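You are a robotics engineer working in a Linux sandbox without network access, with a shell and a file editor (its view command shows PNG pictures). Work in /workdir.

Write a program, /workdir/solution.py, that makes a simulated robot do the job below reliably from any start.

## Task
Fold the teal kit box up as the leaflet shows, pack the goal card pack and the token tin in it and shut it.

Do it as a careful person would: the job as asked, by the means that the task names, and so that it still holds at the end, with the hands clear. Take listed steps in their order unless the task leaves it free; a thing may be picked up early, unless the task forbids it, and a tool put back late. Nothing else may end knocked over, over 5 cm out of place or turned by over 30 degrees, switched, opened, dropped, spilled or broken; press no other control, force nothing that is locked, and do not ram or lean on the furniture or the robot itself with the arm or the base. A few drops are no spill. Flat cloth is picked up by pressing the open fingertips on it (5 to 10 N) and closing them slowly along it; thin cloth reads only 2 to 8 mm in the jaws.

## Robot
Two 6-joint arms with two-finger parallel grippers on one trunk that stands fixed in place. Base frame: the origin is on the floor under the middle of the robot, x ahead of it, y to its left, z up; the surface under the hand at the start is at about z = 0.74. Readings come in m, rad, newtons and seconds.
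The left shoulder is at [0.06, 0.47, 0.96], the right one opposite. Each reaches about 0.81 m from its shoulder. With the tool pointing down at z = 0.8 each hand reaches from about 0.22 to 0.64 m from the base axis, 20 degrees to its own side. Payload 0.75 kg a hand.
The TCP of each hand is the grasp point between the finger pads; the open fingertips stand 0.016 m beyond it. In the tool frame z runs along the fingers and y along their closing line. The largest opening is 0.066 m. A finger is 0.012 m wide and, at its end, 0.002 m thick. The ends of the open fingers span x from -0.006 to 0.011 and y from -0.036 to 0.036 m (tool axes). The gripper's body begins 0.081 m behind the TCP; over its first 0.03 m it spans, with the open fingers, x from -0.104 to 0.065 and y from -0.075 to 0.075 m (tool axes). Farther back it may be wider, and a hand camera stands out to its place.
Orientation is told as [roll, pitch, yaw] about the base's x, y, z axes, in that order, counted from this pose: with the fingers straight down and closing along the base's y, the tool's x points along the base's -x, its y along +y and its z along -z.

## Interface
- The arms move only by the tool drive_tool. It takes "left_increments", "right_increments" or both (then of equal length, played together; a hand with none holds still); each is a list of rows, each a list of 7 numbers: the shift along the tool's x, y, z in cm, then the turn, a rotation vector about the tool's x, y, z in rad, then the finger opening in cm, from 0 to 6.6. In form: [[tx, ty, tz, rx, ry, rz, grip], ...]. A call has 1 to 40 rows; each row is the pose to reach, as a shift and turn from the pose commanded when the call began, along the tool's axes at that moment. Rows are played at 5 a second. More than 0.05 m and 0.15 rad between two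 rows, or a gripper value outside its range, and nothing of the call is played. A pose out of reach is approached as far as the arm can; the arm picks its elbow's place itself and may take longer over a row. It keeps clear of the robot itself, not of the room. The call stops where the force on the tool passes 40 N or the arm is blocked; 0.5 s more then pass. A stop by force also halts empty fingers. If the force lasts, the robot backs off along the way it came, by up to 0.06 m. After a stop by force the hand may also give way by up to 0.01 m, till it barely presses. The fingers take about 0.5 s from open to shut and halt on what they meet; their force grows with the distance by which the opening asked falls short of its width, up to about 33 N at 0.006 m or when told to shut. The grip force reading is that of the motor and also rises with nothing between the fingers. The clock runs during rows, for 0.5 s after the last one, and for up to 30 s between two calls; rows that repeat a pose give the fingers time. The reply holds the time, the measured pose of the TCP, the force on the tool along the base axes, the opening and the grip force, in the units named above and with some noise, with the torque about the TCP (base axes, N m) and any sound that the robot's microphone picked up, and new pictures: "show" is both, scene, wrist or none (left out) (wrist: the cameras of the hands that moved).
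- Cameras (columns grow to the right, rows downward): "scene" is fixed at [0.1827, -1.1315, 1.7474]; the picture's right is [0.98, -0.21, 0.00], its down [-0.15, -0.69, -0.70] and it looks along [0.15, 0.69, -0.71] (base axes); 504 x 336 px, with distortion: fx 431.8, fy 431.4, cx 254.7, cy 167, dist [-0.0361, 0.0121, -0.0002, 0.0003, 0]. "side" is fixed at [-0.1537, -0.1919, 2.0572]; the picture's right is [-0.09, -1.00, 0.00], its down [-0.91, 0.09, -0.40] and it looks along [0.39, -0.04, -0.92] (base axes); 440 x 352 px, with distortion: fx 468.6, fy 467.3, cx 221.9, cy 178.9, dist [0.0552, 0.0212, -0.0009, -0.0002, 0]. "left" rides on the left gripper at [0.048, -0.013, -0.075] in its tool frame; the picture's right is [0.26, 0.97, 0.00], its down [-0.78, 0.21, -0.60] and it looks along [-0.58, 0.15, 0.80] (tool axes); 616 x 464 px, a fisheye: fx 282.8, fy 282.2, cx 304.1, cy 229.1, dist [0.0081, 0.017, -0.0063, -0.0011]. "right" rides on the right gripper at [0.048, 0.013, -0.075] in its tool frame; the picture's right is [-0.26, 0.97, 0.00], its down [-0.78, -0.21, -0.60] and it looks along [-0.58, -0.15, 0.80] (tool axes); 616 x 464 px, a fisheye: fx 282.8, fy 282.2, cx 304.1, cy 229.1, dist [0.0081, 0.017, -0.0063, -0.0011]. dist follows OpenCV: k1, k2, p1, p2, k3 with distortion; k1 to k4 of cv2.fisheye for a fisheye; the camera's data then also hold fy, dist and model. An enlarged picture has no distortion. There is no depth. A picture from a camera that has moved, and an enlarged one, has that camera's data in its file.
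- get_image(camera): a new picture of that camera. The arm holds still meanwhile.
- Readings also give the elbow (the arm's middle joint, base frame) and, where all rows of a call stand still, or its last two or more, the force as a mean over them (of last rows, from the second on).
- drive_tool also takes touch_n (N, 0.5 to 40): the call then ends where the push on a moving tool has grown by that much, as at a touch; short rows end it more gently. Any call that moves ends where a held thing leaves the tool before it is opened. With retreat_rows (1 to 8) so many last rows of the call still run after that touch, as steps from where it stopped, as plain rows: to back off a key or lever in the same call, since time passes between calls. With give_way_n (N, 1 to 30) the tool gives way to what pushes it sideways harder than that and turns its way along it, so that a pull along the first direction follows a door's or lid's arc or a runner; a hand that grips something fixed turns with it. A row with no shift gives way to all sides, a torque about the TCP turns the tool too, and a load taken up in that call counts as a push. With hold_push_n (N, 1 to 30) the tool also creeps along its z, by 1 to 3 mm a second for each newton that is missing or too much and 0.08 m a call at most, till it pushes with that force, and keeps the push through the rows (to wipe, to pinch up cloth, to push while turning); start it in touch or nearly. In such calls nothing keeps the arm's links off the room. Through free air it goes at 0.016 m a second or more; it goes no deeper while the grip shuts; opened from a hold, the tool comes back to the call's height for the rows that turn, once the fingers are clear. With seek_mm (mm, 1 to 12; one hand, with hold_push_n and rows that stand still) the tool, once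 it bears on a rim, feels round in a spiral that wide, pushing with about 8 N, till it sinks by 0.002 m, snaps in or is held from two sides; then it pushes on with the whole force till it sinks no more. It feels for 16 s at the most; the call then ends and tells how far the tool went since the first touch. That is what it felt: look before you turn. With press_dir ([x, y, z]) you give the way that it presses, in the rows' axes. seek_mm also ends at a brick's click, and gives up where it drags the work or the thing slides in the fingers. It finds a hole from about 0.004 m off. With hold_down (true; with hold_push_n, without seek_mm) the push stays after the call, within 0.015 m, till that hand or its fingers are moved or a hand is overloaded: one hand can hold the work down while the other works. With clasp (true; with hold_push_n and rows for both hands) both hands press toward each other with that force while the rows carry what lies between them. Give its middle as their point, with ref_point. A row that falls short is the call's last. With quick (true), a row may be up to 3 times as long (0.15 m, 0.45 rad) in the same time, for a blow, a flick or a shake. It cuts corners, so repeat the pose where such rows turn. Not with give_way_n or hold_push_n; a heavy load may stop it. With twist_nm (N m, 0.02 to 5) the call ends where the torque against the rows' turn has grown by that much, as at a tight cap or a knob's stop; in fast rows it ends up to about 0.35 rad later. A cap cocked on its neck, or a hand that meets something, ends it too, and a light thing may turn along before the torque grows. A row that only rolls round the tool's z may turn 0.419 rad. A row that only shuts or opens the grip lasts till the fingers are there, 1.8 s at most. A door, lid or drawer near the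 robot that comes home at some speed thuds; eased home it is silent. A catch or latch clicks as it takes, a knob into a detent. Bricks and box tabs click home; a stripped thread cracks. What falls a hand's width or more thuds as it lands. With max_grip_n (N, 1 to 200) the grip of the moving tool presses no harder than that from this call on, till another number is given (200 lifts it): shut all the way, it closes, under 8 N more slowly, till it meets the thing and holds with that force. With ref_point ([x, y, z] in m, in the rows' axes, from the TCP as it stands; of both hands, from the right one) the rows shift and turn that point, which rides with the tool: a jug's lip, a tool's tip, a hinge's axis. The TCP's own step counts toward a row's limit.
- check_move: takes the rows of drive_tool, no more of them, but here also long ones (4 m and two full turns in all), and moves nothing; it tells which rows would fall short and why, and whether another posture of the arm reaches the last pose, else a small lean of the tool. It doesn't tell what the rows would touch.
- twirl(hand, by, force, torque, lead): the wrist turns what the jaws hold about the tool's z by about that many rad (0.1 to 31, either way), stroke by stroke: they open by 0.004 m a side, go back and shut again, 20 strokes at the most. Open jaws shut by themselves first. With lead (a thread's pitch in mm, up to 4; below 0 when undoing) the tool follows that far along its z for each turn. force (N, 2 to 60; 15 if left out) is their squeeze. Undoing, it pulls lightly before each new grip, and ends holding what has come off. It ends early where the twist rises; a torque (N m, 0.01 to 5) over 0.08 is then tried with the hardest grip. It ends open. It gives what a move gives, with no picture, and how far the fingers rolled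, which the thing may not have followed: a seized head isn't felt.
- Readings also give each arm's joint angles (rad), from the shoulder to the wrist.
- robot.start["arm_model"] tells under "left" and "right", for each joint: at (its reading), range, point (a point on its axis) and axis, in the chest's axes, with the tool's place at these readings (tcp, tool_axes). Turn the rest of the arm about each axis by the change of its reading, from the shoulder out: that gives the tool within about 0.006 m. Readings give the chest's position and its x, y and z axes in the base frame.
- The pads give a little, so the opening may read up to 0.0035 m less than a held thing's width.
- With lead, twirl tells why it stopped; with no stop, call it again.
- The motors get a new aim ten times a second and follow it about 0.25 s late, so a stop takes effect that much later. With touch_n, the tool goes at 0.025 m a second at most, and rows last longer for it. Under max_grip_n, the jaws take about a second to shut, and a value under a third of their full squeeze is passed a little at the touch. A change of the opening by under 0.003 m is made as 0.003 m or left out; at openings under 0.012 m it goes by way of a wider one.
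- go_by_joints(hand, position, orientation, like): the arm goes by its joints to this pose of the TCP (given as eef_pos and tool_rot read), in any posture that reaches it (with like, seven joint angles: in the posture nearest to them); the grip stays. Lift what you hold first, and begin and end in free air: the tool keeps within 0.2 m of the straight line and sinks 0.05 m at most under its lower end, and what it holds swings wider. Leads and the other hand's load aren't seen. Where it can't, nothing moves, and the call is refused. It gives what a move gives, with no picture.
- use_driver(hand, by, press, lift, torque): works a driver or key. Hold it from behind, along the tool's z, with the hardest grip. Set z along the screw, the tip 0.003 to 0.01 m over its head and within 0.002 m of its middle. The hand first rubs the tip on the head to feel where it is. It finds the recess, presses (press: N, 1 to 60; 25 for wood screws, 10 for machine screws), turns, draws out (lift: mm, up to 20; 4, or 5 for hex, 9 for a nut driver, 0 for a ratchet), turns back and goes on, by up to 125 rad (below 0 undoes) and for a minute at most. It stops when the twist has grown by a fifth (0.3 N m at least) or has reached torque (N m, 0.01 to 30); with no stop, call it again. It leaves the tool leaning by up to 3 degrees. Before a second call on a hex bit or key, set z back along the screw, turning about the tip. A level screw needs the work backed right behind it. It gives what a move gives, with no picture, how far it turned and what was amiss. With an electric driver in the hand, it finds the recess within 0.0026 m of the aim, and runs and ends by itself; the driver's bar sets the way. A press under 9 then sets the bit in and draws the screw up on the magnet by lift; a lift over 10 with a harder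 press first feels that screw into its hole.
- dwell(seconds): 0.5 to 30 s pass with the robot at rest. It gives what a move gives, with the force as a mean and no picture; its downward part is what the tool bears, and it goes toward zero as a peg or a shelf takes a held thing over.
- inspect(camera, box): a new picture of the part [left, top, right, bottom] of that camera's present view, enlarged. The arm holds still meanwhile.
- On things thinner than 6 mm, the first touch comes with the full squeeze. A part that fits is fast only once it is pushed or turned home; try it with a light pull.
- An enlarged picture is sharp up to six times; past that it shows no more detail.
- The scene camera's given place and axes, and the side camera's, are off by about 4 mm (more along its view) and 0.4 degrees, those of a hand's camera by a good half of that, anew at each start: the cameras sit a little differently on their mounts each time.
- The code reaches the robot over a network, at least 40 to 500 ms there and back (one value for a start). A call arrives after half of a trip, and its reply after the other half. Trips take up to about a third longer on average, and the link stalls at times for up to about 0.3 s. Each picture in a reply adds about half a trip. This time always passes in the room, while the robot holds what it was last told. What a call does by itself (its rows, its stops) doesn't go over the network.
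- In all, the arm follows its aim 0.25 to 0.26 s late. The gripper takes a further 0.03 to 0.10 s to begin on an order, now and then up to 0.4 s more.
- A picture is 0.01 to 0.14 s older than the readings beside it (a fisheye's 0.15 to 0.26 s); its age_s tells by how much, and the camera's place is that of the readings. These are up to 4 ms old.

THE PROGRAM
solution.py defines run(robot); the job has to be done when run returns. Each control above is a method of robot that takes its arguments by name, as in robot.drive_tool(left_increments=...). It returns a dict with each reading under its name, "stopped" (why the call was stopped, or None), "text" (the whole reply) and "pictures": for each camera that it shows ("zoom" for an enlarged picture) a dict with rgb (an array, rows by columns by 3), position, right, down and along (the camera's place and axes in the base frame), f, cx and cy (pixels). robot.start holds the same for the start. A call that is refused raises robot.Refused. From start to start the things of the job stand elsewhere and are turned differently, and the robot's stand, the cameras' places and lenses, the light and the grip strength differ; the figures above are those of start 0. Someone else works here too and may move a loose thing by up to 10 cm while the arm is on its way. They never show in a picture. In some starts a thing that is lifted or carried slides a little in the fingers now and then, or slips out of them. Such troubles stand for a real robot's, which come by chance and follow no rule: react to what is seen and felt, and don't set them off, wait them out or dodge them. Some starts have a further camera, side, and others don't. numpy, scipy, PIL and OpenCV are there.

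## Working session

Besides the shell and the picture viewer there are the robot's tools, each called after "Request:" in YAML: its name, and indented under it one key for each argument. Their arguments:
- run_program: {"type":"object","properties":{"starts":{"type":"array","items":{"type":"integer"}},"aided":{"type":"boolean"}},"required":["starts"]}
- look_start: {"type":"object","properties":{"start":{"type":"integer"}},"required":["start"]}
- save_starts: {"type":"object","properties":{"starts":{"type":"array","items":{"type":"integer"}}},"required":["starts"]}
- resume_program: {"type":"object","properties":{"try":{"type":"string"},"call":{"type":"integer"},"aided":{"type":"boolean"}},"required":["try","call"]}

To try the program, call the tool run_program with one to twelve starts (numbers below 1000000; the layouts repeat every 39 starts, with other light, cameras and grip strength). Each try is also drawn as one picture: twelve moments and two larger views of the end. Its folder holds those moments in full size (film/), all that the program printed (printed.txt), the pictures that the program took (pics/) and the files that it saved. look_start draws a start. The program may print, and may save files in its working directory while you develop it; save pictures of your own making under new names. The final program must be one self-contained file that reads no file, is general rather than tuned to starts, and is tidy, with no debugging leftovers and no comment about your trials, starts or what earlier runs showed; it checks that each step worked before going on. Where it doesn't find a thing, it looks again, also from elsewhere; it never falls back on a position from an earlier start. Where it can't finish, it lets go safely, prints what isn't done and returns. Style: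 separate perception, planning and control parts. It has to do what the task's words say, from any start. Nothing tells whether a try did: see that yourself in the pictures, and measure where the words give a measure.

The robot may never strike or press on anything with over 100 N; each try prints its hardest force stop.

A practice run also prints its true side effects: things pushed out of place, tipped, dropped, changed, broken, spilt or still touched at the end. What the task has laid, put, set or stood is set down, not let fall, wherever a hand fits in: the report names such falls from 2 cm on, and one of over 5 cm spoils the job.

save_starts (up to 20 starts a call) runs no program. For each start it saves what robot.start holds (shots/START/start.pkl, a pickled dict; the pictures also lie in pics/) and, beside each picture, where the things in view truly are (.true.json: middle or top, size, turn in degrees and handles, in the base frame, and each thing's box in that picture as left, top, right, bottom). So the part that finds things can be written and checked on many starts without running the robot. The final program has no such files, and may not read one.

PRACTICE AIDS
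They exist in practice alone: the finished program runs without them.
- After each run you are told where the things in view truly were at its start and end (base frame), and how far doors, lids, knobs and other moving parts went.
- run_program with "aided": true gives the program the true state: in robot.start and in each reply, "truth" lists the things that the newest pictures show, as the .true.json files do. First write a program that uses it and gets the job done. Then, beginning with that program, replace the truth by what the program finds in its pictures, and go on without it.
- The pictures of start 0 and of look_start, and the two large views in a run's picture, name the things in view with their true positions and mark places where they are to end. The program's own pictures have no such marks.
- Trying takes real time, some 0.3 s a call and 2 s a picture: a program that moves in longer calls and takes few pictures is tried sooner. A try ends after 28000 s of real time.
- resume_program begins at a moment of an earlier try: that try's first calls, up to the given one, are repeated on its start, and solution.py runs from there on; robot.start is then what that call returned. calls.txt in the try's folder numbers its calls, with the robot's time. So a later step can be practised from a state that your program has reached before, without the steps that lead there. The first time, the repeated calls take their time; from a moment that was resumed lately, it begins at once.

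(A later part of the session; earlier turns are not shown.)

```bash
cd /workdir && cat src/60_job.py src/50_control.py
```

```text
# ======================================================================================
# The job
# ======================================================================================

class Job:
    """Keeps what is known of the scene and works through the stages, looking after each."""

    def __init__(self, robot):
        self.calibrations = {hand: Calibration(hand, robot.start) for hand in HANDS}
        self.hands = Hands(robot, self.calibrations, self.check_box)
        self.box, self.room, self.planner = Box(), None, None
        self.things = {thing.name: thing for thing in (PACK, TIN)}
        self.finished, self.doubted = 0, None

    def attempt(self, action, *arguments):
        """Run an action; if it goes wrong, get the hands clear. Tells whether it ran through."""
        try:
            action(*arguments)
            return True
        except Trouble as trouble:
            print(f"Trying again: {trouble}")
            self.hands.back_off()
            return False

    # ---- looking

    def photograph(self, *viewpoints):
        """Take a picture with each hand from each pair of waypoints."""
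        pictures = []
        for ways in viewpoints:
            self.hands.work = GROUND
            if not any(self.attempt(partial(self.hands.travel, rest=2, show="wrist", **ways)) for _ in range(ATTEMPTS)):
                raise Trouble("the hands can't get to where they look from")
            pictures += [(hand, self.hands.reply["pictures"][hand]) for hand in ways]
        return pictures

    def views(self, pictures):
        return [View(picture, self.calibrations[hand]) for hand, picture in pictures]

    def survey(self):
        """Find the blank, calibrate the arms on it, and find the room and the things."""
        for hand in HANDS:
            self.hands.reset(hand)
        for aside_by in (0, 0, 120, -120):
            middle = Box((340, aside_by, 0))
            pictures = self.photograph(lookouts(middle))
            self.box = locate_box(self.views(pictures), middle, 240, 90)
            pictures += self.photograph(*[lookouts(self.box, shift, angles) for shift, angles in SURVEY])
            self.box, agreeing = calibrate(pictures, self.calibrations, self.box)
            self.hands.recalibrated()
            if agreeing > 0.75:
                break
            for calibration in self.calibrations.values():
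                calibration.errors = np.zeros_like(calibration.errors)
            self.hands.recalibrated()
        else:
            raise Trouble("the flat box isn't seen clearly")
        for hand, calibration in self.calibrations.items():
            calibration.wood = wood_colour(self.views(pair for pair in pictures if pair[0] == hand), self.box)
        views = self.views(pictures)
        self.room = find_room(views, self.box)
        self.planner = Planner(self.room)
        self.find_things(views, list(self.things))

    def look(self, guess, loose=()):
        """Measure the box again, and the things as far as they are in view. Returns the views."""
        for outward in (0, 0, 60, 120):
            views = self.views(self.photograph(nodding(guess, -9, outward), nodding(guess, 9, outward)))
            self.box = track_box(views, guess, loose)
            if teal_share(views, self.box) < 0.65:
                guess = locate_box(views, guess, 240, 90)
            elif length(self.box.place[:2] - guess.place[:2]) > 70:
                guess = self.box
            else:
                break
        else:
            raise Trouble("the box isn't found")
        if not self.box.shut():
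            for name, thing in self.things.items():
                self.things[name] = find_thing(views, thing, self.box, self.room) or thing
        return views

    def check_box(self, pictures):
        """Make sure from close above that the box is still in its place, unless a look has just confirmed that."""
        views = self.views(pictures)
        if self.doubted is None or length(self.doubted - self.box.place[:2]) > 10:
            found = locate_box(views, self.box, 108, 14, 2)
            if length(found.place[:2] - self.box.place[:2]) > 15 and teal_share(views, found) > teal_share(views, self.box) + 0.1:
                self.doubted = self.box.place[:2]
                raise Trouble("the box has moved")
        self.doubted = None

    def find_things(self, views, names):
        """Find things, if need be from more and more places."""
        viewpoints = [(-22, 0), (-22, 110), (-9, 220), (12, 60), (12, 170), (-35, 50)]
        for name in names:
            while not (found := find_thing(views, self.things[name], self.box, self.room)):
                if not viewpoints:
                    raise Trouble(f"the {name} isn't found")
                views = views[-2:] + self.views(self.photograph(nodding(self.box, *viewpoints.pop(0))))
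            self.things[name] = found

    def packed(self, thing):
        u, v = np.abs(self.box.to_own(thing.outline())).max(0)[:2]
        return self.box.rolled() and u < 74 and v < 58

    def loose_things(self):
        return [thing for thing in self.things.values() if not self.packed(thing)]

    def others(self, thing):
        return [other for other in self.things.values() if other.name != thing.name]

    # ---- shifting the box and the things

    def hovering(self, work, holds):
        """Waypoints for the hands above their holds; an idle hand keeps out of the way."""
        self.hands.work = work
        return {hand: aside(self.box, hand, work) for hand in HANDS} | {hold.hand: hover(hold) for hold in holds}

    def slide_box(self, place, options=None):
        holds = self.planner.box_holds(options or holds_on_box(self.box), self.box, place, self.loose_things())

        def action():
            self.hands.approach(**self.hovering(self.box, holds))
            if holds[0].grips:
                tow(self.hands, holds[0], place)
            else:
                slide(self.hands, holds, place, DRAG_WEIGHT)

        self.look(self.box.moved(place) if self.attempt(action) else self.box)

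    def shift_thing(self, shift):
        """Carry out a planned shift, after a close look at the thing from above."""
        thing, hold = shift.thing, shift.hold

        def action():
            self.hands.travel(rest=2, show="wrist", **self.hovering(thing, [hold]))
            views = self.views([(hold.hand, self.hands.reply["pictures"][hold.hand])])
            seen = find_thing(views, thing, self.box, self.room, 30)
            if not seen or length(seen.place[:2] - thing.place[:2]) > 20:
                raise Trouble(f"the {thing.name} has moved")
            turn = 0 if thing.round else wrap(seen.place[2] - thing.place[2], 180)
            self.hands.work = seen = seen.moved((*seen.place[:2], thing.place[2] + turn))
            if hold.grips:
                route = self.planner.route(seen.place, shift.place, self.box, self.others(thing))
                transfer(self.hands, hold, route, shift.base)
            else:
                slide(self.hands, [hold], shift.place, DRAG_WEIGHT)

        self.attempt(action)
        self.find_things(self.look(self.box), [thing.name])

    def make_room(self, stages):
        """Shift things and the box till the first of the stages can be done."""
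        planner = self.planner
        for _ in range(2 * ATTEMPTS):
            things = self.loose_things()
            if planner.margin(stages[0], self.box.place, things) >= ENOUGH:
                return
            thing = planner.in_the_way(stages, self.box, things)
            shift = thing and planner.shift(thing, planner.parking(stages, self.box, thing), self.box, self.others(thing))
            if shift and shift.matters():
                self.shift_thing(shift)
            elif planner.suits(stages[0], self.box.place, things):
                return
            else:
                self.slide_box(planner.station(stages, self.box, things))
        if planner.margin(stages[0], self.box.place, self.loose_things()) <= HOPELESS:
            raise Trouble(f"there is no room to {stages[0].name}")

    # ---- the stages

    def prepare(self, stages):
        """Make good the folds that the first of the stages needs, and get the box into place for it."""
        stage = stages[0]
        for earlier in STAGES:
            if earlier.hinge in stage.needs and self.box[stage.hinge] < 20 and not earlier.done(self.box, 3):
                self.fold([earlier, *stages])
        self.make_room(stages)
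        if stage.step is lock_front and not self.box.rolled():
            # Where the sides lean out, their ears stick up and block the inner wall.
            for s in SIDE_NAME:
                self.slide_box(self.box.place.copy(), pinches_on_side(s))

    def fold(self, stages):
        """Do the first of the stages till it is seen to be done, bending further if it springs back too far."""
        stage, more, clicks = stages[0], 0, self.hands.clicks
        for tries in range(1, ATTEMPTS + 2):
            self.prepare(stages)
            self.hands.work = self.box
            ran = self.attempt(stage.act, self.hands, more)
            self.look(stage.expected(self.box), stage.goals)
            if stage.done(self.box, 2 * max(tries - 2, 0)) and (self.hands.clicks >= clicks + stage.clicks or tries >= 3):
                return
            aim, angle = stage.goals[stage.hinge][1], self.box[stage.hinge]
            if ran and angle > aim / 2:
                more += np.clip((aim - angle) / 0.7, 0, 20)
        raise Trouble(f"could not {stage.name}")

    def pack(self, stages):
        """Put the things into the box; one that is hard to take is first slid to a better spot."""
        planner = self.planner
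        for _ in range(4 * ATTEMPTS):
            if not self.loose_things():
                return
            self.make_room(stages)
            thing = self.loose_things()[0]
            target, gap = planner.berth(thing, self.box, self.others(thing))
            if gap < 3:
                thing, = self.others(thing)
                target, _ = planner.berth(thing, self.box, [])
            scene = target, self.box, self.others(thing)
            shift = planner.packing(thing, *scene)
            if not shift or shift.margin < 0:
                nearer = planner.shift(thing, planner.staging(thing, *scene), *scene[1:])
                shift = nearer if nearer and nearer.matters() else shift
            if not shift:
                break
            self.shift_thing(shift)
        raise Trouble("could not pack the box")

    def work(self):
        if not self.planner:
            self.survey()
        while self.finished < len(STAGES):
            stages = STAGES[self.finished:]
            (self.fold if stages[0].goals else self.pack)(stages)
            self.finished += 1


def run(robot):
    job = Job(robot)
    try:
        job.work()
        print("The box is folded, packed and shut.")
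    except (Trouble, robot.Refused) as trouble:
        print(f"Giving up: {trouble}. Not done: {', '.join(stage.name for stage in STAGES[job.finished:])}.")
        with suppress(Trouble, robot.Refused):
            job.hands.back_off()
# ======================================================================================
# Control
# ======================================================================================

STIFFNESS = 1300 * np.array([43, 265, 227, 10.4, 37, 10.4])    # N mm per rad
SAG = np.array([0, 0.04, 0.032, 0.12, 0.15, 0]) / 1000         # rad per mm of the hand's lever
READING_SIGNS = {LEFT: np.ones(6), RIGHT: vec(-1, 1, 1, -1, 1, -1)}
FRICTION = np.array([0.0017, 0.002, 0.0075, 0.003, 0.003, 0.003])
MOST_ROWS = 40


def point_jacobian(hand, joints, point):
    """How a point of the tool moves with each joint."""
    tcp, axes, pivots, directions = forward(hand, joints)
    return np.cross(directions, tcp + axes @ point - pivots).T


class Arm:
    """Turns true poses into commands that allow for the soft, rubbing joints."""

    def __init__(self, calibration):
        self.hand, self.calibration = calibration.hand, calibration
        self.command = self.joints = self.anchor = self.sliding = None

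    def restart(self, tcp, axes):
        self.command = Pose(tcp, axes, OPEN, np.zeros(3), TIP)
        self.joints = self.anchor = inverse(self.hand, tcp, axes)
        self.sliding = np.zeros(6)

    def resting(self, tcp, axes):
        """The command under which the arm stays at a pose that is read."""
        joints = inverse(self.hand, tcp, axes)
        return Pose(*forward(self.hand, joints - SAG * self.lever(joints))[:2], OPEN, np.zeros(3), np.zeros(3))

    def lever(self, joints):
        """The lever of the hand's weight about each joint."""
        return -point_jacobian(self.hand, joints, vec(0, 0, -120))[2]

    def joints_at(self, pose):
        joints = self.calibration.readings(pose.tcp, pose.axes)
        if (np.abs(joints - JOINT_RANGE.mean(1)) > np.ptp(JOINT_RANGE, axis=1) / 2 - 0.01).any() \
                or length(self.calibration.tool(joints)[0] - pose.tcp) > 1:
            raise Trouble(f"a pose is out of the {self.hand} arm's reach")
        return joints

    def arch(self, goal):
        """Joint angles on the way to a pose; the shoulder keeps the hand up till it is nearly there."""
        path = np.linspace(self.joints, self.joints_at(goal), 41)
        tcps = np.array([forward(self.hand, joints)[0] for joints in path])
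        first, last, shares = tcps[0, 2], tcps[-1, 2], np.linspace(0, 1, len(path))
        heights = first + (last - first) * shares ** 4 if first > last else last + (first - last) * (1 - shares) ** 4
        path[:, 1] -= np.maximum(heights - tcps[:, 2], 0) / length((tcps - SHOULDER[self.hand])[:, :2])
        return path

    def commands(self, path):
        """The poses to command, beginning with the last one, so that the hand goes through the true ones."""
        commands = [self.command]
        for pose in path:
            self.joints = joints = self.joints_at(pose)
            moved = np.abs(joints - self.anchor) > 0.002
            self.sliding = np.where(moved, np.sign(joints - self.anchor), self.sliding)
            self.anchor = np.where(moved, joints, self.anchor)
            lever = self.lever(joints)
            friction = FRICTION + vec(0, 2.8e-5 * abs(lever[1]), 0, 0, 0, 0)
            load = pose.force @ point_jacobian(self.hand, joints, pose.point) / STIFFNESS
            tcp, axes = forward(self.hand, joints - SAG * lever + friction * self.sliding + load)[:2]
            commands.append(pose._replace(tcp=tcp, axes=axes, point=np.zeros(3)))
        self.command = commands[-1]
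        return commands


def increment(first, pose):
    """A row of drive_tool."""
    row = *((pose.tcp - first.tcp) @ first.axes / 10), *rotation_vector(first.axes.T @ pose.axes), pose.grip / 10
    return [float(value) for value in row[:6]] + [float(np.clip(row[6], 0, OPEN / 10))]


def row_size(first, second):
    """A step's size as a share of the longest row."""
    return max(length(second.tcp - first.tcp) / 48, length(rotation_vector(first.axes.T @ second.axes)) / 0.145)


class Hands(Mover):
    """Plays moves on the robot."""

    def __init__(self, robot, calibrations, on_arrival):
        super().__init__()
        self.robot, self.reply, self.holding, self.on_arrival = robot, robot.start, None, on_arrival
        self.arms = {hand: Arm(calibrations[hand]) for hand in HANDS}

    def reset(self, hand):
        """Go by joints to where the hand is, so that the robot's command is known."""
        tcp, axes = tool_pose(self.reply, hand)
        joints, arm = inverse(hand, tcp, axes), self.arms[hand]
        self.reply = self.robot.go_by_joints(
            hand=hand, position=(tcp / 1000).tolist(), like=np.insert(joints * READING_SIGNS[hand], 2, 0).tolist(),
            orientation=Rotation.from_matrix(axes @ TOOL_DOWN).as_euler("xyz").tolist())
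        arm.restart(tcp, axes)
        self.pose[hand] = Pose(*arm.calibration.tool(joints), self.width(hand), np.zeros(3), TIP)

    def nudge(self, shifts, **options):
        """Shift hands by (base frame vector, opening), from wherever the robot has them."""
        count = int(max(length(shift) for shift, _ in shifts.values()) / 8) + 3
        rows = {hand + "_increments": [[*(shift @ tool_pose(self.reply, hand)[1] * share / 10).tolist(), 0, 0, 0, grip / 10]
                                       for share in np.linspace(0, 1, count)] for hand, (shift, grip) in shifts.items()}
        self.reply = self.robot.drive_tool(**rows, **options)

    def back_off(self):
        """After a move that went wrong: set down what is held, let go, and get the hands up into free air."""
        self.reply = self.robot.dwell(seconds=0.5)
        if self.holding and self.width(self.holding) > 40:
            height = tool_pose(self.reply, self.holding)[0][2] - TABLE
            self.nudge({self.holding: (-height * UP, SHUT)}, touch_n=8)
        self.holding = None
        grips = {hand: float(min(self.width(hand) + 12, OPEN)) for hand in HANDS}
        self.nudge({hand: (8 * UP, grips[hand]) for hand in HANDS}, max_grip_n=200)
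        for back, up in ((35, 10), (10, 70)):
            low = [hand for hand in HANDS if tool_pose(self.reply, hand)[0][2] < TABLE + 150]
            if low:
                self.nudge({hand: (up * UP - back * tool_pose(self.reply, hand)[1][:, 2], grips[hand]) for hand in low})
        for _ in range(ATTEMPTS):
            try:
                for hand in HANDS:
                    self.reset(hand)
                return
            except self.robot.Refused:
                self.nudge({LEFT: (vec(10, 40, 25), grips[LEFT]), RIGHT: (vec(10, -40, 25), grips[RIGHT])})
        raise Trouble("the arms are stuck")

    def recalibrated(self):
        for hand, arm in self.arms.items():
            tcp, axes = arm.calibration.tool(arm.joints)
            self.pose[hand] = self.pose[hand]._replace(tcp=tcp, axes=axes)

    def play(self, paths, **options):
        count = max(map(len, paths.values()))
        for hand, path in paths.items():
            path += path[-1:] * (count - len(path))
            for pose in path:
                self.arms[hand].joints_at(pose)
        commands = {hand: self.arms[hand].commands(path) for hand, path in paths.items()}
        self.pose.update({hand: path[-1] for hand, path in paths.items()})
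        self.send_all(commands, **options)

    def send_all(self, commands, **options):
        while commands:
            commands = self.send(commands, options)

    def send(self, commands, options):
        """Make one call; the first commands are those that the robot has. Returns what is left to send."""
        steps = [list(zip(poses, poses[1:])) for poses in commands.values()]
        parts = [1 + int(max(row_size(*step) for step in together)) for together in zip(*steps)]
        commands = {hand: poses[:1] + [self.between(a, b, (k + 1) / n) for a, b, n in zip(poses, poses[1:], parts)
                                       for k in range(n)] for hand, poses in commands.items()}
        rows = {hand + "_increments": [increment(poses[0], pose) for pose in poses[1:MOST_ROWS + 1]]
                for hand, poses in commands.items()}
        last = sum(parts) <= MOST_ROWS
        try:
            self.reply = self.robot.drive_tool(**rows, **{k: v for k, v in options.items() if last or k != "show"})
        except self.robot.Refused as refusal:
            raise Stopped(str(refusal)) from refusal
        self.clicks += str(self.reply.get("heard")).count("click")
        stop = self.reply["stopped"] or ""
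        if "left the tool" in stop and not self.holding:
            # A panel has come away from the fingers, as it may; the robot now holds both hands where they are.
            row = min(int(re.search(r"row (\d+)", stop)[1]), sum(parts))
            self.send_all({hand: [arm.resting(*tool_pose(self.reply, hand)),
                                  commands[hand][row] if hand in commands else arm.command]
                           for hand, arm in self.arms.items()})
            return {hand: poses[row:] for hand, poses in commands.items() if poses[row + 1:]}
        if stop or "out of reach" in self.reply["text"]:
            raise Stopped(stop or "the robot could not follow a move")
        return {} if last else {hand: poses[MOST_ROWS:] for hand, poses in commands.items()}

    def travel(self, rest=0, **ways):
        """Go through free air by the joints, staying high on the way; options of drive_tool may come along."""
        options = {key: ways.pop(key) for key in list(ways) if key not in HANDS}
        goals = {hand: self.goal(self.pose[hand], way) for hand, way in ways.items()}
        arches = {hand: self.arms[hand].arch(goal) for hand, goal in goals.items()}
        sizes = []
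        for hand, arch in arches.items():
            poses = [self.arms[hand].calibration.tool(joints) for joints in arch]
            sizes.append([max(length(b - a) / 28, length(rotation_vector(axes_a.T @ axes_b)) / 0.115, 1e-4)
                          for (a, axes_a), (b, axes_b) in zip(poses, poses[1:])])
        covered = np.r_[0, np.cumsum(np.max(sizes, 0))]
        count = int(covered[-1]) + 1
        marks = covered[-1] * np.r_[np.arange(1, count) / count, 1 - 0.3 / count, np.ones(1 + rest)]
        self.play({hand: [Pose(*self.arms[hand].calibration.tool(joints), *goals[hand][2:])
                          for joints in np.transpose([np.interp(marks, covered, joint) for joint in arch.T])]
                   for hand, arch in arches.items()}, **options)

    def approach(self, **ways):
        """Go to where a step begins, and have the cameras check what lies below."""
        self.travel(rest=1, show="wrist", **ways)
        self.on_arrival([(hand, self.reply["pictures"][hand]) for hand in ways])

    def width(self, hand):
        return 1000 * self.reply[hand + "_width"]

    def tip(self, hand):
        """Where the hand's working point has got to, in the box frame."""
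        tcp, axes = self.arms[hand].calibration.tool(inverse(hand, *tool_pose(self.reply, hand)))
        return self.work.to_own(tcp + axes @ self.pose[hand].point)

    def missing(self, hand):
        """The force that would bring the working point to its aim, in box axes."""
        jacobian = point_jacobian(hand, self.arms[hand].joints, self.pose[hand].point)
        compliance = jacobian / STIFFNESS @ jacobian.T + 0.3 * np.eye(3)
        return np.linalg.solve(compliance, self.work.axes @ (self.aim(hand) - self.tip(hand))) @ self.work.axes
```

```bash
cd /workdir && cat src/30_mover.py src/32_steps.py
```

```text
# ======================================================================================
# Planning: waypoints
# ======================================================================================

TIP = vec(3, 0, 16)
FREE = (0, 0, 0)

Pose = namedtuple("Pose", "tcp axes grip force point")
Pose.__doc__ = "A hand's pose in the base frame, its opening, and the force that a point of it exerts."

Way = namedtuple("Way", "at axes point grip force step turn rows", defaults=(None,) * 5 + (20, 0.11, 1))
Way.__doc__ = """A waypoint in the box frame: the tool's point goes to a place with given axes, opening and force.
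What is left out stays as it is; step (mm) and turn (rad) limit one row."""


class Mover:
    """Turns waypoints into rows of poses."""

    def __init__(self):
        self.work, self.clicks = Box(), 0
        self.pose = {hand: Pose(np.zeros(3), TOOL_DOWN, OPEN, np.zeros(3), TIP) for hand in HANDS}

    def goal(self, pose, way):
        point = pose.point if way.point is None else vec(*way.point)
        axes = pose.axes if way.axes is None else self.work.axes @ way.axes
        at = pose.tcp + pose.axes @ point if way.at is None else self.work.to_base(way.at)
        force = pose.force if way.force is None else self.work.axes @ vec(*way.force)
        return Pose(at - axes @ point, axes, pose.grip if way.grip is None else way.grip, force, point)

    def legs(self, hand, ways):
        """Start, goal and number of rows for each waypoint."""
        pose, legs = self.pose[hand], []
        for way in ways:
            goal = self.goal(pose, way)
            shift = goal.tcp - pose.tcp + (goal.axes - pose.axes) @ goal.point
            size = max(way.rows, length(shift) / way.step, length((goal.force - pose.force) * (1, 1, 0.5)) / 3.5,
                       length(rotation_vector(pose.axes.T @ goal.axes)) / way.turn)
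            legs.append((pose, goal, int(np.ceil(size - 1e-6))))
            pose = goal
        return legs

    @staticmethod
    def between(start, goal, share):
        axes = start.axes @ rotation(rotation_vector(start.axes.T @ goal.axes) * share)
        at = (1 - share) * (start.tcp + start.axes @ goal.point) + share * (goal.tcp + goal.axes @ goal.point)
        return goal._replace(tcp=at - axes @ goal.point, axes=axes, force=start.force + (goal.force - start.force) * share)

    def move(self, **ways):
        """Move one hand or both; lists of equal length keep in step. Options of drive_tool may come along."""
        options = {key: ways.pop(key) for key in list(ways) if key not in HANDS}
        legs = {hand: self.legs(hand, ways[hand]) for hand in ways}
        counts = {hand: [leg[2] for leg in legs[hand]] for hand in ways}
        if len(ways) == 2 and len(legs[LEFT]) == len(legs[RIGHT]):
            counts = dict.fromkeys(HANDS, np.maximum(*counts.values()))
        self.play({hand: [self.between(start, goal, (i + 1) / count)
                          for (start, goal, _), count in zip(legs[hand], counts[hand]) for i in range(count)]
                   for hand in ways}, **options)

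    def go(self, hand, *ways, **options):
        self.move(**{hand: ways}, **options)

    def bracing(self, hand, force=FREE):
        """The waypoint for a hand that holds the box down while the other one pushes with a force."""
        return Way(force=(-force[0] / 2, -force[1] / 2, self.pose[hand].force[2]))

    def aim(self, hand):
        """Where the hand's working point is meant to be, in the box frame."""
        pose = self.pose[hand]
        return self.work.to_own(pose.tcp + pose.axes @ pose.point)


# ======================================================================================
# Planning: the hands' moves for each fold
# ======================================================================================

PRESS = 21.0
SHUT = 0.0
HEEL, TOE = (9, 0, 16), (-3, 0, 16)     # the fingertips' edges that touch first when the tool is pitched
ROLLED = 57                             # the most that a hand can roll with a fingertip on the table


def springy(angle):
    """The part of a first fold that springs back."""
    return min(angle, 22.5 + 0.325 * (angle - 22.5))


def direction(degrees, s=1):
    """A direction in the v-z plane, counted from the v axis (s = 1) or from its opposite (s = -1)."""
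    return vec(0, s * cos(degrees), sin(degrees))


class Crease(namedtuple("Crease", "pivot flat raised radius offset stiffness rest lowest")):
    """A panel that a fingertip pushes round its crease, from the direction flat toward raised.

    The fingertip stays at a radius from the crease and an offset behind the panel.
    """

    def axes(self, angle):
        flat, raised = vec(*self.flat), vec(*self.raised)
        return np.array([cos(angle) * flat + sin(angle) * raised, cos(angle) * raised - sin(angle) * flat,
                         np.cross(flat, raised)])

    def at(self, angle):
        point = self.pivot + vec(self.radius, -self.offset, 0) @ self.axes(angle)
        return np.maximum(point, (-np.inf, -np.inf, self.lowest))

    def force(self, angle):
        return vec(0, self.stiffness * np.clip(angle - self.rest, 0, springy(angle)) / self.radius, 0)


def press_on(spot, force=PRESS):
    return [Way(spot + 28 * UP, step=14), Way(spot + 8 * UP, step=10), Way(spot, step=3), Way(force=-force * UP)]


def lift_off(spot, height=90):
    return [Way(force=FREE), Way(spot + 25 * UP, step=10), Way(spot + height * UP)]


def capped(vector, limit):
    return vector * min(1, limit / (length(vector) + 1e-9))


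def swing(hands, hand, crease, angles, limit=6, posture=lambda angle: Way()):
    """Push a panel through the angles, adding the force that turns out to be missing. Returns the last force."""
    extra = np.zeros(3)
    for angle in angles:
        force = crease.force(angle) @ crease.axes(angle) + extra
        hands.move(**{hand: [posture(angle)._replace(at=crease.at(angle), force=force, step=3.5)],
                      OTHER[hand]: [hands.bracing(OTHER[hand], force)]})
        if hands.tip(OTHER[hand])[2] > hands.aim(OTHER[hand])[2] + 8:
            raise Trouble("the box is lifting the hand that holds it down")
        extra = capped(extra + 0.7 * hands.missing(hand), limit)
    return force @ crease.axes(angles[-1]).T


def overfold(hands, hand, crease, first, peak, back, limit=6, posture=lambda angle: Way()):
    """Bend a crease so far that it stays where it should, and let it spring back."""
    first = max(first, crease.rest - 15)
    force = swing(hands, hand, crease, [*np.linspace(first, peak, int((peak - first) / 16) + 2), peak], limit, posture)
    angles = np.linspace(peak, back, 4)[1:]
    forces = [share * force @ crease.axes(angle) for angle, share in zip(angles, (0.5, 0.2, 0))]
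    hands.move(**{hand: [posture(a)._replace(at=crease.at(a), force=f, step=5) for a, f in zip(angles, forces)],
                  OTHER[hand]: [hands.bracing(OTHER[hand], f) for f in forces]})


def strain(hands, steps, limit, tries=1):
    """Take both hands through pairs of waypoints, adding the forces that turn out to be missing."""
    extra = {hand: np.zeros(3) for hand in HANDS}
    for ways in steps:
        guided = [hand for hand, way in ways.items() if way.at is not None]
        for _ in range(tries):
            hands.move(**{hand: [way._replace(force=way.force + extra[hand])] for hand, way in ways.items()})
            for hand in guided:
                extra[hand] = capped(extra[hand] + 0.65 * hands.missing(hand), limit)
            if all(length(hands.tip(hand) - hands.aim(hand)) < 5 for hand in guided):
                break


def on_lid(u, radius, angle):
    return vec(u, LID_V, 2) + radius * direction(angle)


def crease_lid(hands, peak):
    """Lift the lid by its flap, beyond the table's end, while the back wall is held down."""
    u, spot = 30, vec(-55, 98, 2)

    def arc(first, last, count, step):
        return [Way(on_lid(u, 147, angle) - 5 * UP, step=step) for angle in np.linspace(first, last, count)]

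    hands.approach(left=Way((u, 305, 110), attitude(0, 0, -55), (3, 33, 16), OPEN),
                   right=Way(spot + (0, -30, 80), attitude(90, 42), HEEL, SHUT))
    hands.move(left=[Way((u, 305, 40)), Way((u, 300, -14), step=8), Way((u, 262, -14), step=8)],
               right=press_on(spot, 14))
    hands.go(LEFT, *arc(0, peak, 13, 10), Way(), *arc(peak, 25, 7, 14), Way((u, 305, 70), step=12))
    hands.move(left=[Way((u, 305, 150))], right=lift_off(spot))


OVER_LID = Way((0, 140, 110), attitude(-90, 5), TIP, SHUT)
FRONT_RIDGE, RIDGE_PRESS = vec(0, -62, 45), 15.0
OVER_RIDGE = Way(FRONT_RIDGE + (0, -10, 70), attitude(-90, -40), TOE, OPEN)


def reach_under(hands, panel, ways):
    """Get the right hand's lower finger under a panel. Pressing the creased lid down tips the blank up for that."""
    if hands.work[panel] < 28:
        hands.go(LEFT, Way(on_lid(0, 40, 50), step=15), *[Way(on_lid(0, 40, a), step=5) for a in (35, 20, 7)],
                 Way(force=-2 * UP))
    hands.go(RIGHT, *ways)
    if hands.work[panel] < 28:
        hands.go(LEFT, Way(force=FREE), *[Way(on_lid(0, 40, a), step=5) for a in (25, 45)], Way((0, 140, 75), step=15))


def fold_side(hands, s, peak):
    name, v, spot = SIDE_NAME[s] + " side", -58, vec(-22 * s, 22, 2)
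    hands.approach(left=OVER_LID, right=Way((143 * s, v - 36, 110), attitude(27 * s, 0, ROLLED), (3, -35, 4), OPEN))
    reach_under(hands, name, [Way((143 * s, v - 36, 30), step=15), Way((142 * s, v - 34, 11), step=8),
                              Way((122 * s, v, 8), step=8)])
    hands.go(LEFT, Way(spot + 65 * UP, attitude(-90, 20), HEEL, OPEN), *press_on(spot))
    crease = Crease((FLOOR_U * s, v, MID), (s, 0, 0), UP, 30, 9.35, 3.6, hands.work[name], 8)
    overfold(hands, RIGHT, crease, 30, peak, 80)
    hands.move(left=lift_off(spot), right=[Way((125 * s, v, 40), step=6), Way((125 * s, v, 110))])


def fold_ear(hands, s, f, peak):
    """Push the front (f = -1) or back (f = 1) ear of a side round, while the other hand holds the opposite wall."""
    hand, name = (LEFT if f > 0 else RIGHT), f"{SIDE_NAME[s]} {END_NAME[f]} ear"
    side, spot, press = min(hands.work[SIDE_NAME[s] + " side"], 88), vec(0, -92 * f, 2), PRESS
    holder = Way(spot + 90 * UP, attitude(90 * f, 20), HEEL, OPEN)
    if hands.work.rolled():
        holder, spot, press = OVER_RIDGE, FRONT_RIDGE, RIDGE_PRESS
    inward = vec(-s * sin(side), 0, cos(side))
    pivot = vec(FLOOR_U * s, EAR_V * f, MID) + 17 * vec(s * cos(side), 0, sin(side))
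    crease = Crease(pivot, (0, f, 0), inward, 35, 8, 1.1, hands.work[name], 10)

    def posture(angle):
        lean = vec(s * np.interp(angle, (25, 90, 150), (23, 0, -20)), f * np.interp(angle, (0, 70), (10, 20)))
        return Way(axes=leaning(-55 * f * (s > 0), length(lean), np.arctan2(lean[1], lean[0]) / DEG))

    first = max(crease.rest - 25, 0)
    entry = crease._replace(offset=22).at(first)
    hands.approach(**{hand: Way(entry + 90 * UP, posture(first).axes, (3, 0, 14), SHUT), OTHER[hand]: holder})
    hands.move(**{hand: [Way(entry + 40 * UP), Way(entry, step=10)], OTHER[hand]: press_on(spot, press)})
    overfold(hands, hand, crease, first + 20, peak, 70, 3, posture)
    clear = crease._replace(offset=16).at(65)
    hands.move(**{hand: [Way(clear, step=6), Way(clear + 90 * UP, step=15)], OTHER[hand]: lift_off(spot)})


def on_inner_wall(wall, top, inner, radius):
    """A point in the inner wall at given hinge angles, and the direction in which folding moves it."""
    point = vec(0, -FLOOR_V, MID) + WALL * direction(wall, -1) + WALL_TOP * direction(wall + top, -1)
    return point + radius * direction(wall + top + inner, -1), direction(wall + top + inner + 90, -1)


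def crease_inner_wall(hands):
    """Pinch the inner wall and turn it up, so that it will lean inward once the front wall stands."""
    pinch = vec(0, -141, 28)

    def turned(wall, top, inner, share=1.0):
        return Way(on_inner_wall(wall, top, inner, 19.6)[0], attitude(0, 0, 90 - wall - top - inner), TIP,
                   force=-2.8 * share * UP, step=4, turn=0.1)

    hands.approach(left=OVER_LID, right=Way((0, -205, 80), attitude(0, 0, ROLLED), (3, -33, 16), OPEN))
    reach_under(hands, "front wall", [Way((0, -200, 38), step=12), Way(pinch, step=10)])
    hands.move(left=[Way((0, 170, 130))],
               right=[*[Way(pinch, point=(3, -w / 2, 16), grip=w) for w in (55, 44, 33, 22, 12)],
                      Way(pinch, point=(3, -1, 16), grip=SHUT, rows=4)])
    hands.go(RIGHT, turned(8, 16, 28), turned(3, 20, 50), turned(2, 22, 75), turned(2, 22, 95), Way(rows=2),
             turned(2, 12, 75, 0.5), turned(2, 4, 52, 0), Way(grip=30, rows=3))
    hands.go(RIGHT, Way(hands.aim(RIGHT) + (0, -25, 40), step=10), Way(hands.aim(RIGHT) + (0, -40, 80)))


def rolled(u, top, inner):
    """The right hand with one fingertip on the inner wall and the other behind the upright front wall."""
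    height, radius = 27, 30
    point, push = on_inner_wall(90, top, inner, radius)
    force = 3.6 * max(inner - 54, 0) / radius * push
    raising = point[2] * force[1] - (point[1] + FLOOR_V) * force[2]
    force += (0, max(140 - raising, 0) / height, 0)
    upper, lower = point - MID * push + (u, 0, 0), vec(u, -FLOOR_V - MID, height)
    span = upper - lower
    return Way((upper + lower) / 2, attitude(0, 0, min(np.arctan2(span[2], span[1]) / DEG, ROLLED)), TIP,
               length(span), force, 4, 0.1)


def roll_front(hands, u):
    """Raise the front wall and roll the inner wall down over the ears; the right hand ends up pinching both."""
    spot = vec(-6, 34, 2)
    hands.approach(left=OVER_LID, right=Way((u, -175, 90), attitude(0, 0, ROLLED), (3, -33, 16), OPEN))
    reach_under(hands, "front wall", [Way((u, -175, 60)), Way((u, -98, 18), step=10)])
    hands.go(LEFT, Way(spot + 80 * UP, attitude(-90, 31), HEEL, SHUT), *press_on(spot))
    swing(hands, RIGHT, Crease((u, -FLOOR_V, MID), (0, -1, 0), UP, 27, 2, 3.4, hands.work["front wall"], 5), (45, 60, 73, 82), 3)
    ways = [rolled(u, *angles) for angles in ((0, 35), (0, 60), (3, 75))]
    strain(hands, [{RIGHT: way, LEFT: hands.bracing(LEFT, way.force)} for way in ways], 2)
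    for v, z, roll, grip, weight in ((-58, 39, 32, 36, 5), (-58, 35, 22, 31, 8), (-59, 31, 14, 28, 10), (-60, 27, 8, 24, 11)):
        force = vec(0, 2.5 - 0.4 * weight, -weight)
        hands.move(left=[hands.bracing(LEFT, force)], right=[Way((u, v, z), attitude(0, 0, roll), TIP, grip, force, 2, 0.05)])
    for _ in range(ATTEMPTS):
        hands.go(RIGHT, Way(grip=SHUT, rows=6))
        if hands.width(RIGHT) < 11:
            break
        width = hands.width(RIGHT)
        hands.go(RIGHT, Way((u, width / 2 - FLOOR_V, 20), force=(0, -1, -10), grip=width + 6, rows=4))
    pinch = vec(u, -68.5, np.clip(hands.tip(RIGHT)[2], 5, 25))
    hands.move(left=[Way(force=FREE), Way(spot + (0, 8, 20), step=10), Way(spot + (-20, 30, 65))],
               right=[Way(pinch + (0, 2, 0), force=FREE), Way(pinch, attitude(0, 0, 3)), Way(pinch, attitude())])
    if hands.width(RIGHT) > 14:
        raise Trouble("the inner wall doesn't go down")


def lock_front(hands):
    """Roll the front wall over and press on its ridge till the tabs click home."""
    def press(hand, spot, force):
        hands.go(hand, Way(spot + 30 * UP), Way(spot + 8 * UP, step=8), Way(spot, step=2), Way(force=-force * UP))

    u, posture, clicks = 50, leaning(-90, 18, 170), hands.clicks
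    pinched = not hands.work.rolled()
    if pinched:
        roll_front(hands, u)
        hands.go(LEFT, Way((-62, 55, 80), posture, TIP))
    else:
        hands.approach(left=Way((-62, -50, 110), posture, TIP, SHUT), right=Way((u, -68, 110), attitude(), TIP, SHUT))
    v = hands.tip(RIGHT)[1] + 0.5
    press(LEFT, vec(-62, v, 47), 18)
    for force in (18, 25, 28) * pinched:
        hands.go(LEFT, Way(force=-force * UP))
        hands.go(RIGHT, Way(grip=12, rows=5))
        if hands.clicks > clicks:
            break
        hands.go(RIGHT, Way(grip=SHUT, rows=4))
    if pinched:
        hands.go(RIGHT, Way(grip=30, rows=3), Way((u, v, 85), step=12))
    if hands.clicks < clicks + 2:
        hands.go(RIGHT, Way(grip=SHUT, rows=2))
        press(RIGHT, vec(u, v, 46), 18)
        hands.move(**{hand: [Way(force=-27 * UP), Way(rows=3)] for hand in HANDS})
        hands.go(RIGHT, *lift_off(vec(u, v, 46), 40))
    hands.move(left=[*lift_off(vec(-62, v, 47), 35), Way((-75, 20, 120))], right=[Way((u, v - 40, 120), rows=8)])


ABOVE_LID = Way((0, 155, 105), attitude(0, 0, 32), TIP, SHUT)


def hold_lid(hands):
    """Press the lid flat; the box tips up, and the hand passes between its back ears."""
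    hands.go(RIGHT, Way(on_lid(0, 61, 40), step=12), *[Way(on_lid(0, 61, a), step=6) for a in (28, 14, 0)],
             Way(force=-PRESS * UP))


def free_lid(hands):
    hands.go(RIGHT, Way(force=FREE), *[Way(on_lid(0, 61, a), step=7) for a in (14, 28, 45)], ABOVE_LID._replace(step=12))


def fold_wing(hands, s, peak):
    def posture(angle):
        """The upper finger comes down once the wing has passed it, which leaves room for the other hand."""
        grip = np.interp(angle, (80, 110), (56, 40))
        return Way(point=(3, grip / 2 + 2, 4), grip=grip)

    name, v = SIDE_NAME[s] + " wing", 218
    hands.approach(left=Way((126 * s, v + 50, 140), attitude(-22 * s, 0, -ROLLED), (3, 30, 4), 56), right=ABOVE_LID)
    hands.go(LEFT, Way((128 * s, v + 50, 55), step=15), Way((124 * s, v + 30, 35), step=10), Way((110 * s, v, 11), step=8))
    hold_lid(hands)
    crease = Crease((WING_U * s, v, MID), (s, 0, 0), UP, 27, 9.35, 3.4, hands.work[name], 11)
    overfold(hands, LEFT, crease, 35, peak, 95, 6, posture)
    hands.move(left=[Way((100 * s, v, 60), step=6), Way((100 * s, v + 30, 130))], right=[hands.bracing(RIGHT)])
    free_lid(hands)


def fold_flap(hands, peak):
    u = 46
    hands.approach(left=Way((u, 320, 130), attitude(0, 0, -ROLLED), (3, 34, 15), OPEN), right=ABOVE_LID)
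    hands.go(LEFT, Way((u, 330, 45), step=15), Way((u, 274, 10), step=8))
    hold_lid(hands)
    overfold(hands, LEFT, Crease((u, FLAP_V, MID), (0, 1, 0), UP, 26, 2.35, 3.2, hands.work["flap"], 2), 35, peak, 60)
    hands.move(left=[Way((u, 285, 45), step=6), Way((u, 300, 130))], right=[hands.bracing(RIGHT)])
    free_lid(hands)


def behind_lid(wall, lid, radius, offset=2.5):
    """A point behind the lid at given hinge angles, and the direction in which shutting moves it."""
    push = direction(wall + lid + 90)
    return vec(0, FLOOR_V, MID) + WALL * direction(wall) + radius * direction(wall + lid) - offset * push, push


def raise_back_wall(hands):
    """Slide the fingertips down behind the lid and push the back wall upright."""
    hands.approach(left=Way((0, 310, 130), attitude(-90, 49), TOE, SHUT), right=OVER_RIDGE)
    hands.move(left=[Way((0, 290, 35), step=15), Way((0, 215, 20), step=8)], right=press_on(FRONT_RIDGE, RIDGE_PRESS))
    hands.go(LEFT, *[Way(behind_lid(wall, lid, 100)[0], step=8) for wall, lid in ((0, 24), (3, 37), (5, 50), (7, 58))],
             Way(behind_lid(7, 58, 60)[0], step=8), Way(behind_lid(7, 58, 30)[0], force=(0, -2, 0), step=6),
             Way((0, 116, 10), force=(0, -3, 0), step=4))

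    def pushed(angle, radius=33, share=1.0):
        push = direction(angle + 90)
        force = share * (3.4 * springy(angle) / radius * push - (0, 1.5 * (angle < 40), 0))
        return Way(vec(0, FLOOR_V, MID) + radius * direction(angle) - (6 - angle / 18) * push, force=force, step=4)

    ways = [pushed(22, 38), pushed(34, 35), pushed(50), pushed(70), pushed(90), pushed(93)]
    strain(hands, [{LEFT: way, RIGHT: hands.bracing(RIGHT, way.force)} for way in ways], 5)
    hands.move(left=[pushed(80, share=0.6), pushed(60, share=0.2), pushed(40, share=0), Way((0, 150, 35))],
               right=[hands.bracing(RIGHT)])
    hands.move(left=[Way((0, 230, 90)), Way((0, 250, 200))], right=lift_off(FRONT_RIDGE, 70))


def spanning(lid, force):
    """The left hand with its lower finger behind the upright back wall and its upper one on the lid."""
    points = np.array([behind_lid(90, lid, radius, 2.35)[0] for radius in np.linspace(40, 66, 261)])
    back = FLOOR_V + MID - points[:, 1]
    down = np.sqrt(np.maximum((OPEN + 1) ** 2 - back ** 2, 0))
    i = np.abs(points[:, 2] - down - (24 + 0.4 * (90 - lid))).argmin()
    return Way(points[i], attitude(0, 0, -np.arctan2(down[i], back[i]) / DEG), force=vec(*force), step=3, turn=0.06)


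def shut_lid(hands):
    """Bring the lid over, bend the flap in behind the front wall and press the lid home."""
    def pushed(wall, lid, roll):
        point, push = behind_lid(wall, lid, 58, 2.35)
        return Way(point, attitude(0, 0, -roll), force=3.4 * max(lid - 33, 0) / 58 * push, step=5)

    edge = vec(0, -45, 46)
    if hands.work.shut():
        hands.approach(right=OVER_RIDGE._replace(at=edge + 80 * UP, axes=attitude(-90, -25)))
        hands.go(RIGHT, Way(edge + 45 * UP), Way(edge, step=4), Way(force=-16 * UP), Way(rows=3), *lift_off(edge))
        return
    hands.approach(left=Way((0, 240, 200), attitude(0, 0, -48), (3, -34, 16), OPEN), right=OVER_RIDGE)
    hands.move(left=[Way((0, 200, 120)), Way((0, 160, 100))], right=press_on(FRONT_RIDGE, RIDGE_PRESS))
    hands.go(LEFT, pushed(35, 28, 48), pushed(48, 33, 48), pushed(60, 38, 46), pushed(75, 44, 42), pushed(85, 50, 38),
             pushed(90, 56, 35), spanning(62, (0, -1.5, -1.6)))
    hands.move(left=[Way(force=-1.6 * UP)], right=[Way(force=FREE)])
    hands.go(RIGHT, Way((0, -68, 54), step=5), Way((0, -84, 57), step=6), Way((0, -95, 70), attitude(-90, -25), step=8))
    tucks = [(62, -76, 68, 0, 1.6), (62, -69, 63, 1.5, 1.6), (62, -62, 59, 2.8, 1.6), (62, -57, 56, 3.2, 1.6),
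             (62, -57, 56, 3.2, 1.6), (67, -56, 51, 3.5, 3), (72, -56, 50, 3.5, 7), (77, -57, 50, 4, 9), (81, -61, 50, 3, 10)]
    strain(hands, [{LEFT: spanning(lid, (0, -push, -weight)),
                    RIGHT: Way((0, v, z), force=vec(0, push, 0.2 * weight * (lid > 62)), step=3)}
                   for lid, v, z, push, weight in tucks], 4)
    hands.move(left=[spanning(86, (0, 0, -10))], right=[Way((0, -75, 53), force=FREE, step=4)])
    hands.go(RIGHT, Way((0, -75, 85), step=8), Way(edge + 39 * UP, step=8), Way(edge, step=4), Way(force=-6 * UP))
    start = hands.aim(LEFT)
    hands.go(LEFT, Way(force=FREE), Way(start + (0, 10, 25), step=4), Way(start + (0, 90, 120)))
    hands.go(RIGHT, Way(force=FREE), Way(edge + 14 * UP, step=2), Way(edge + 54 * UP, step=8), Way((0, -120, 130)))
```

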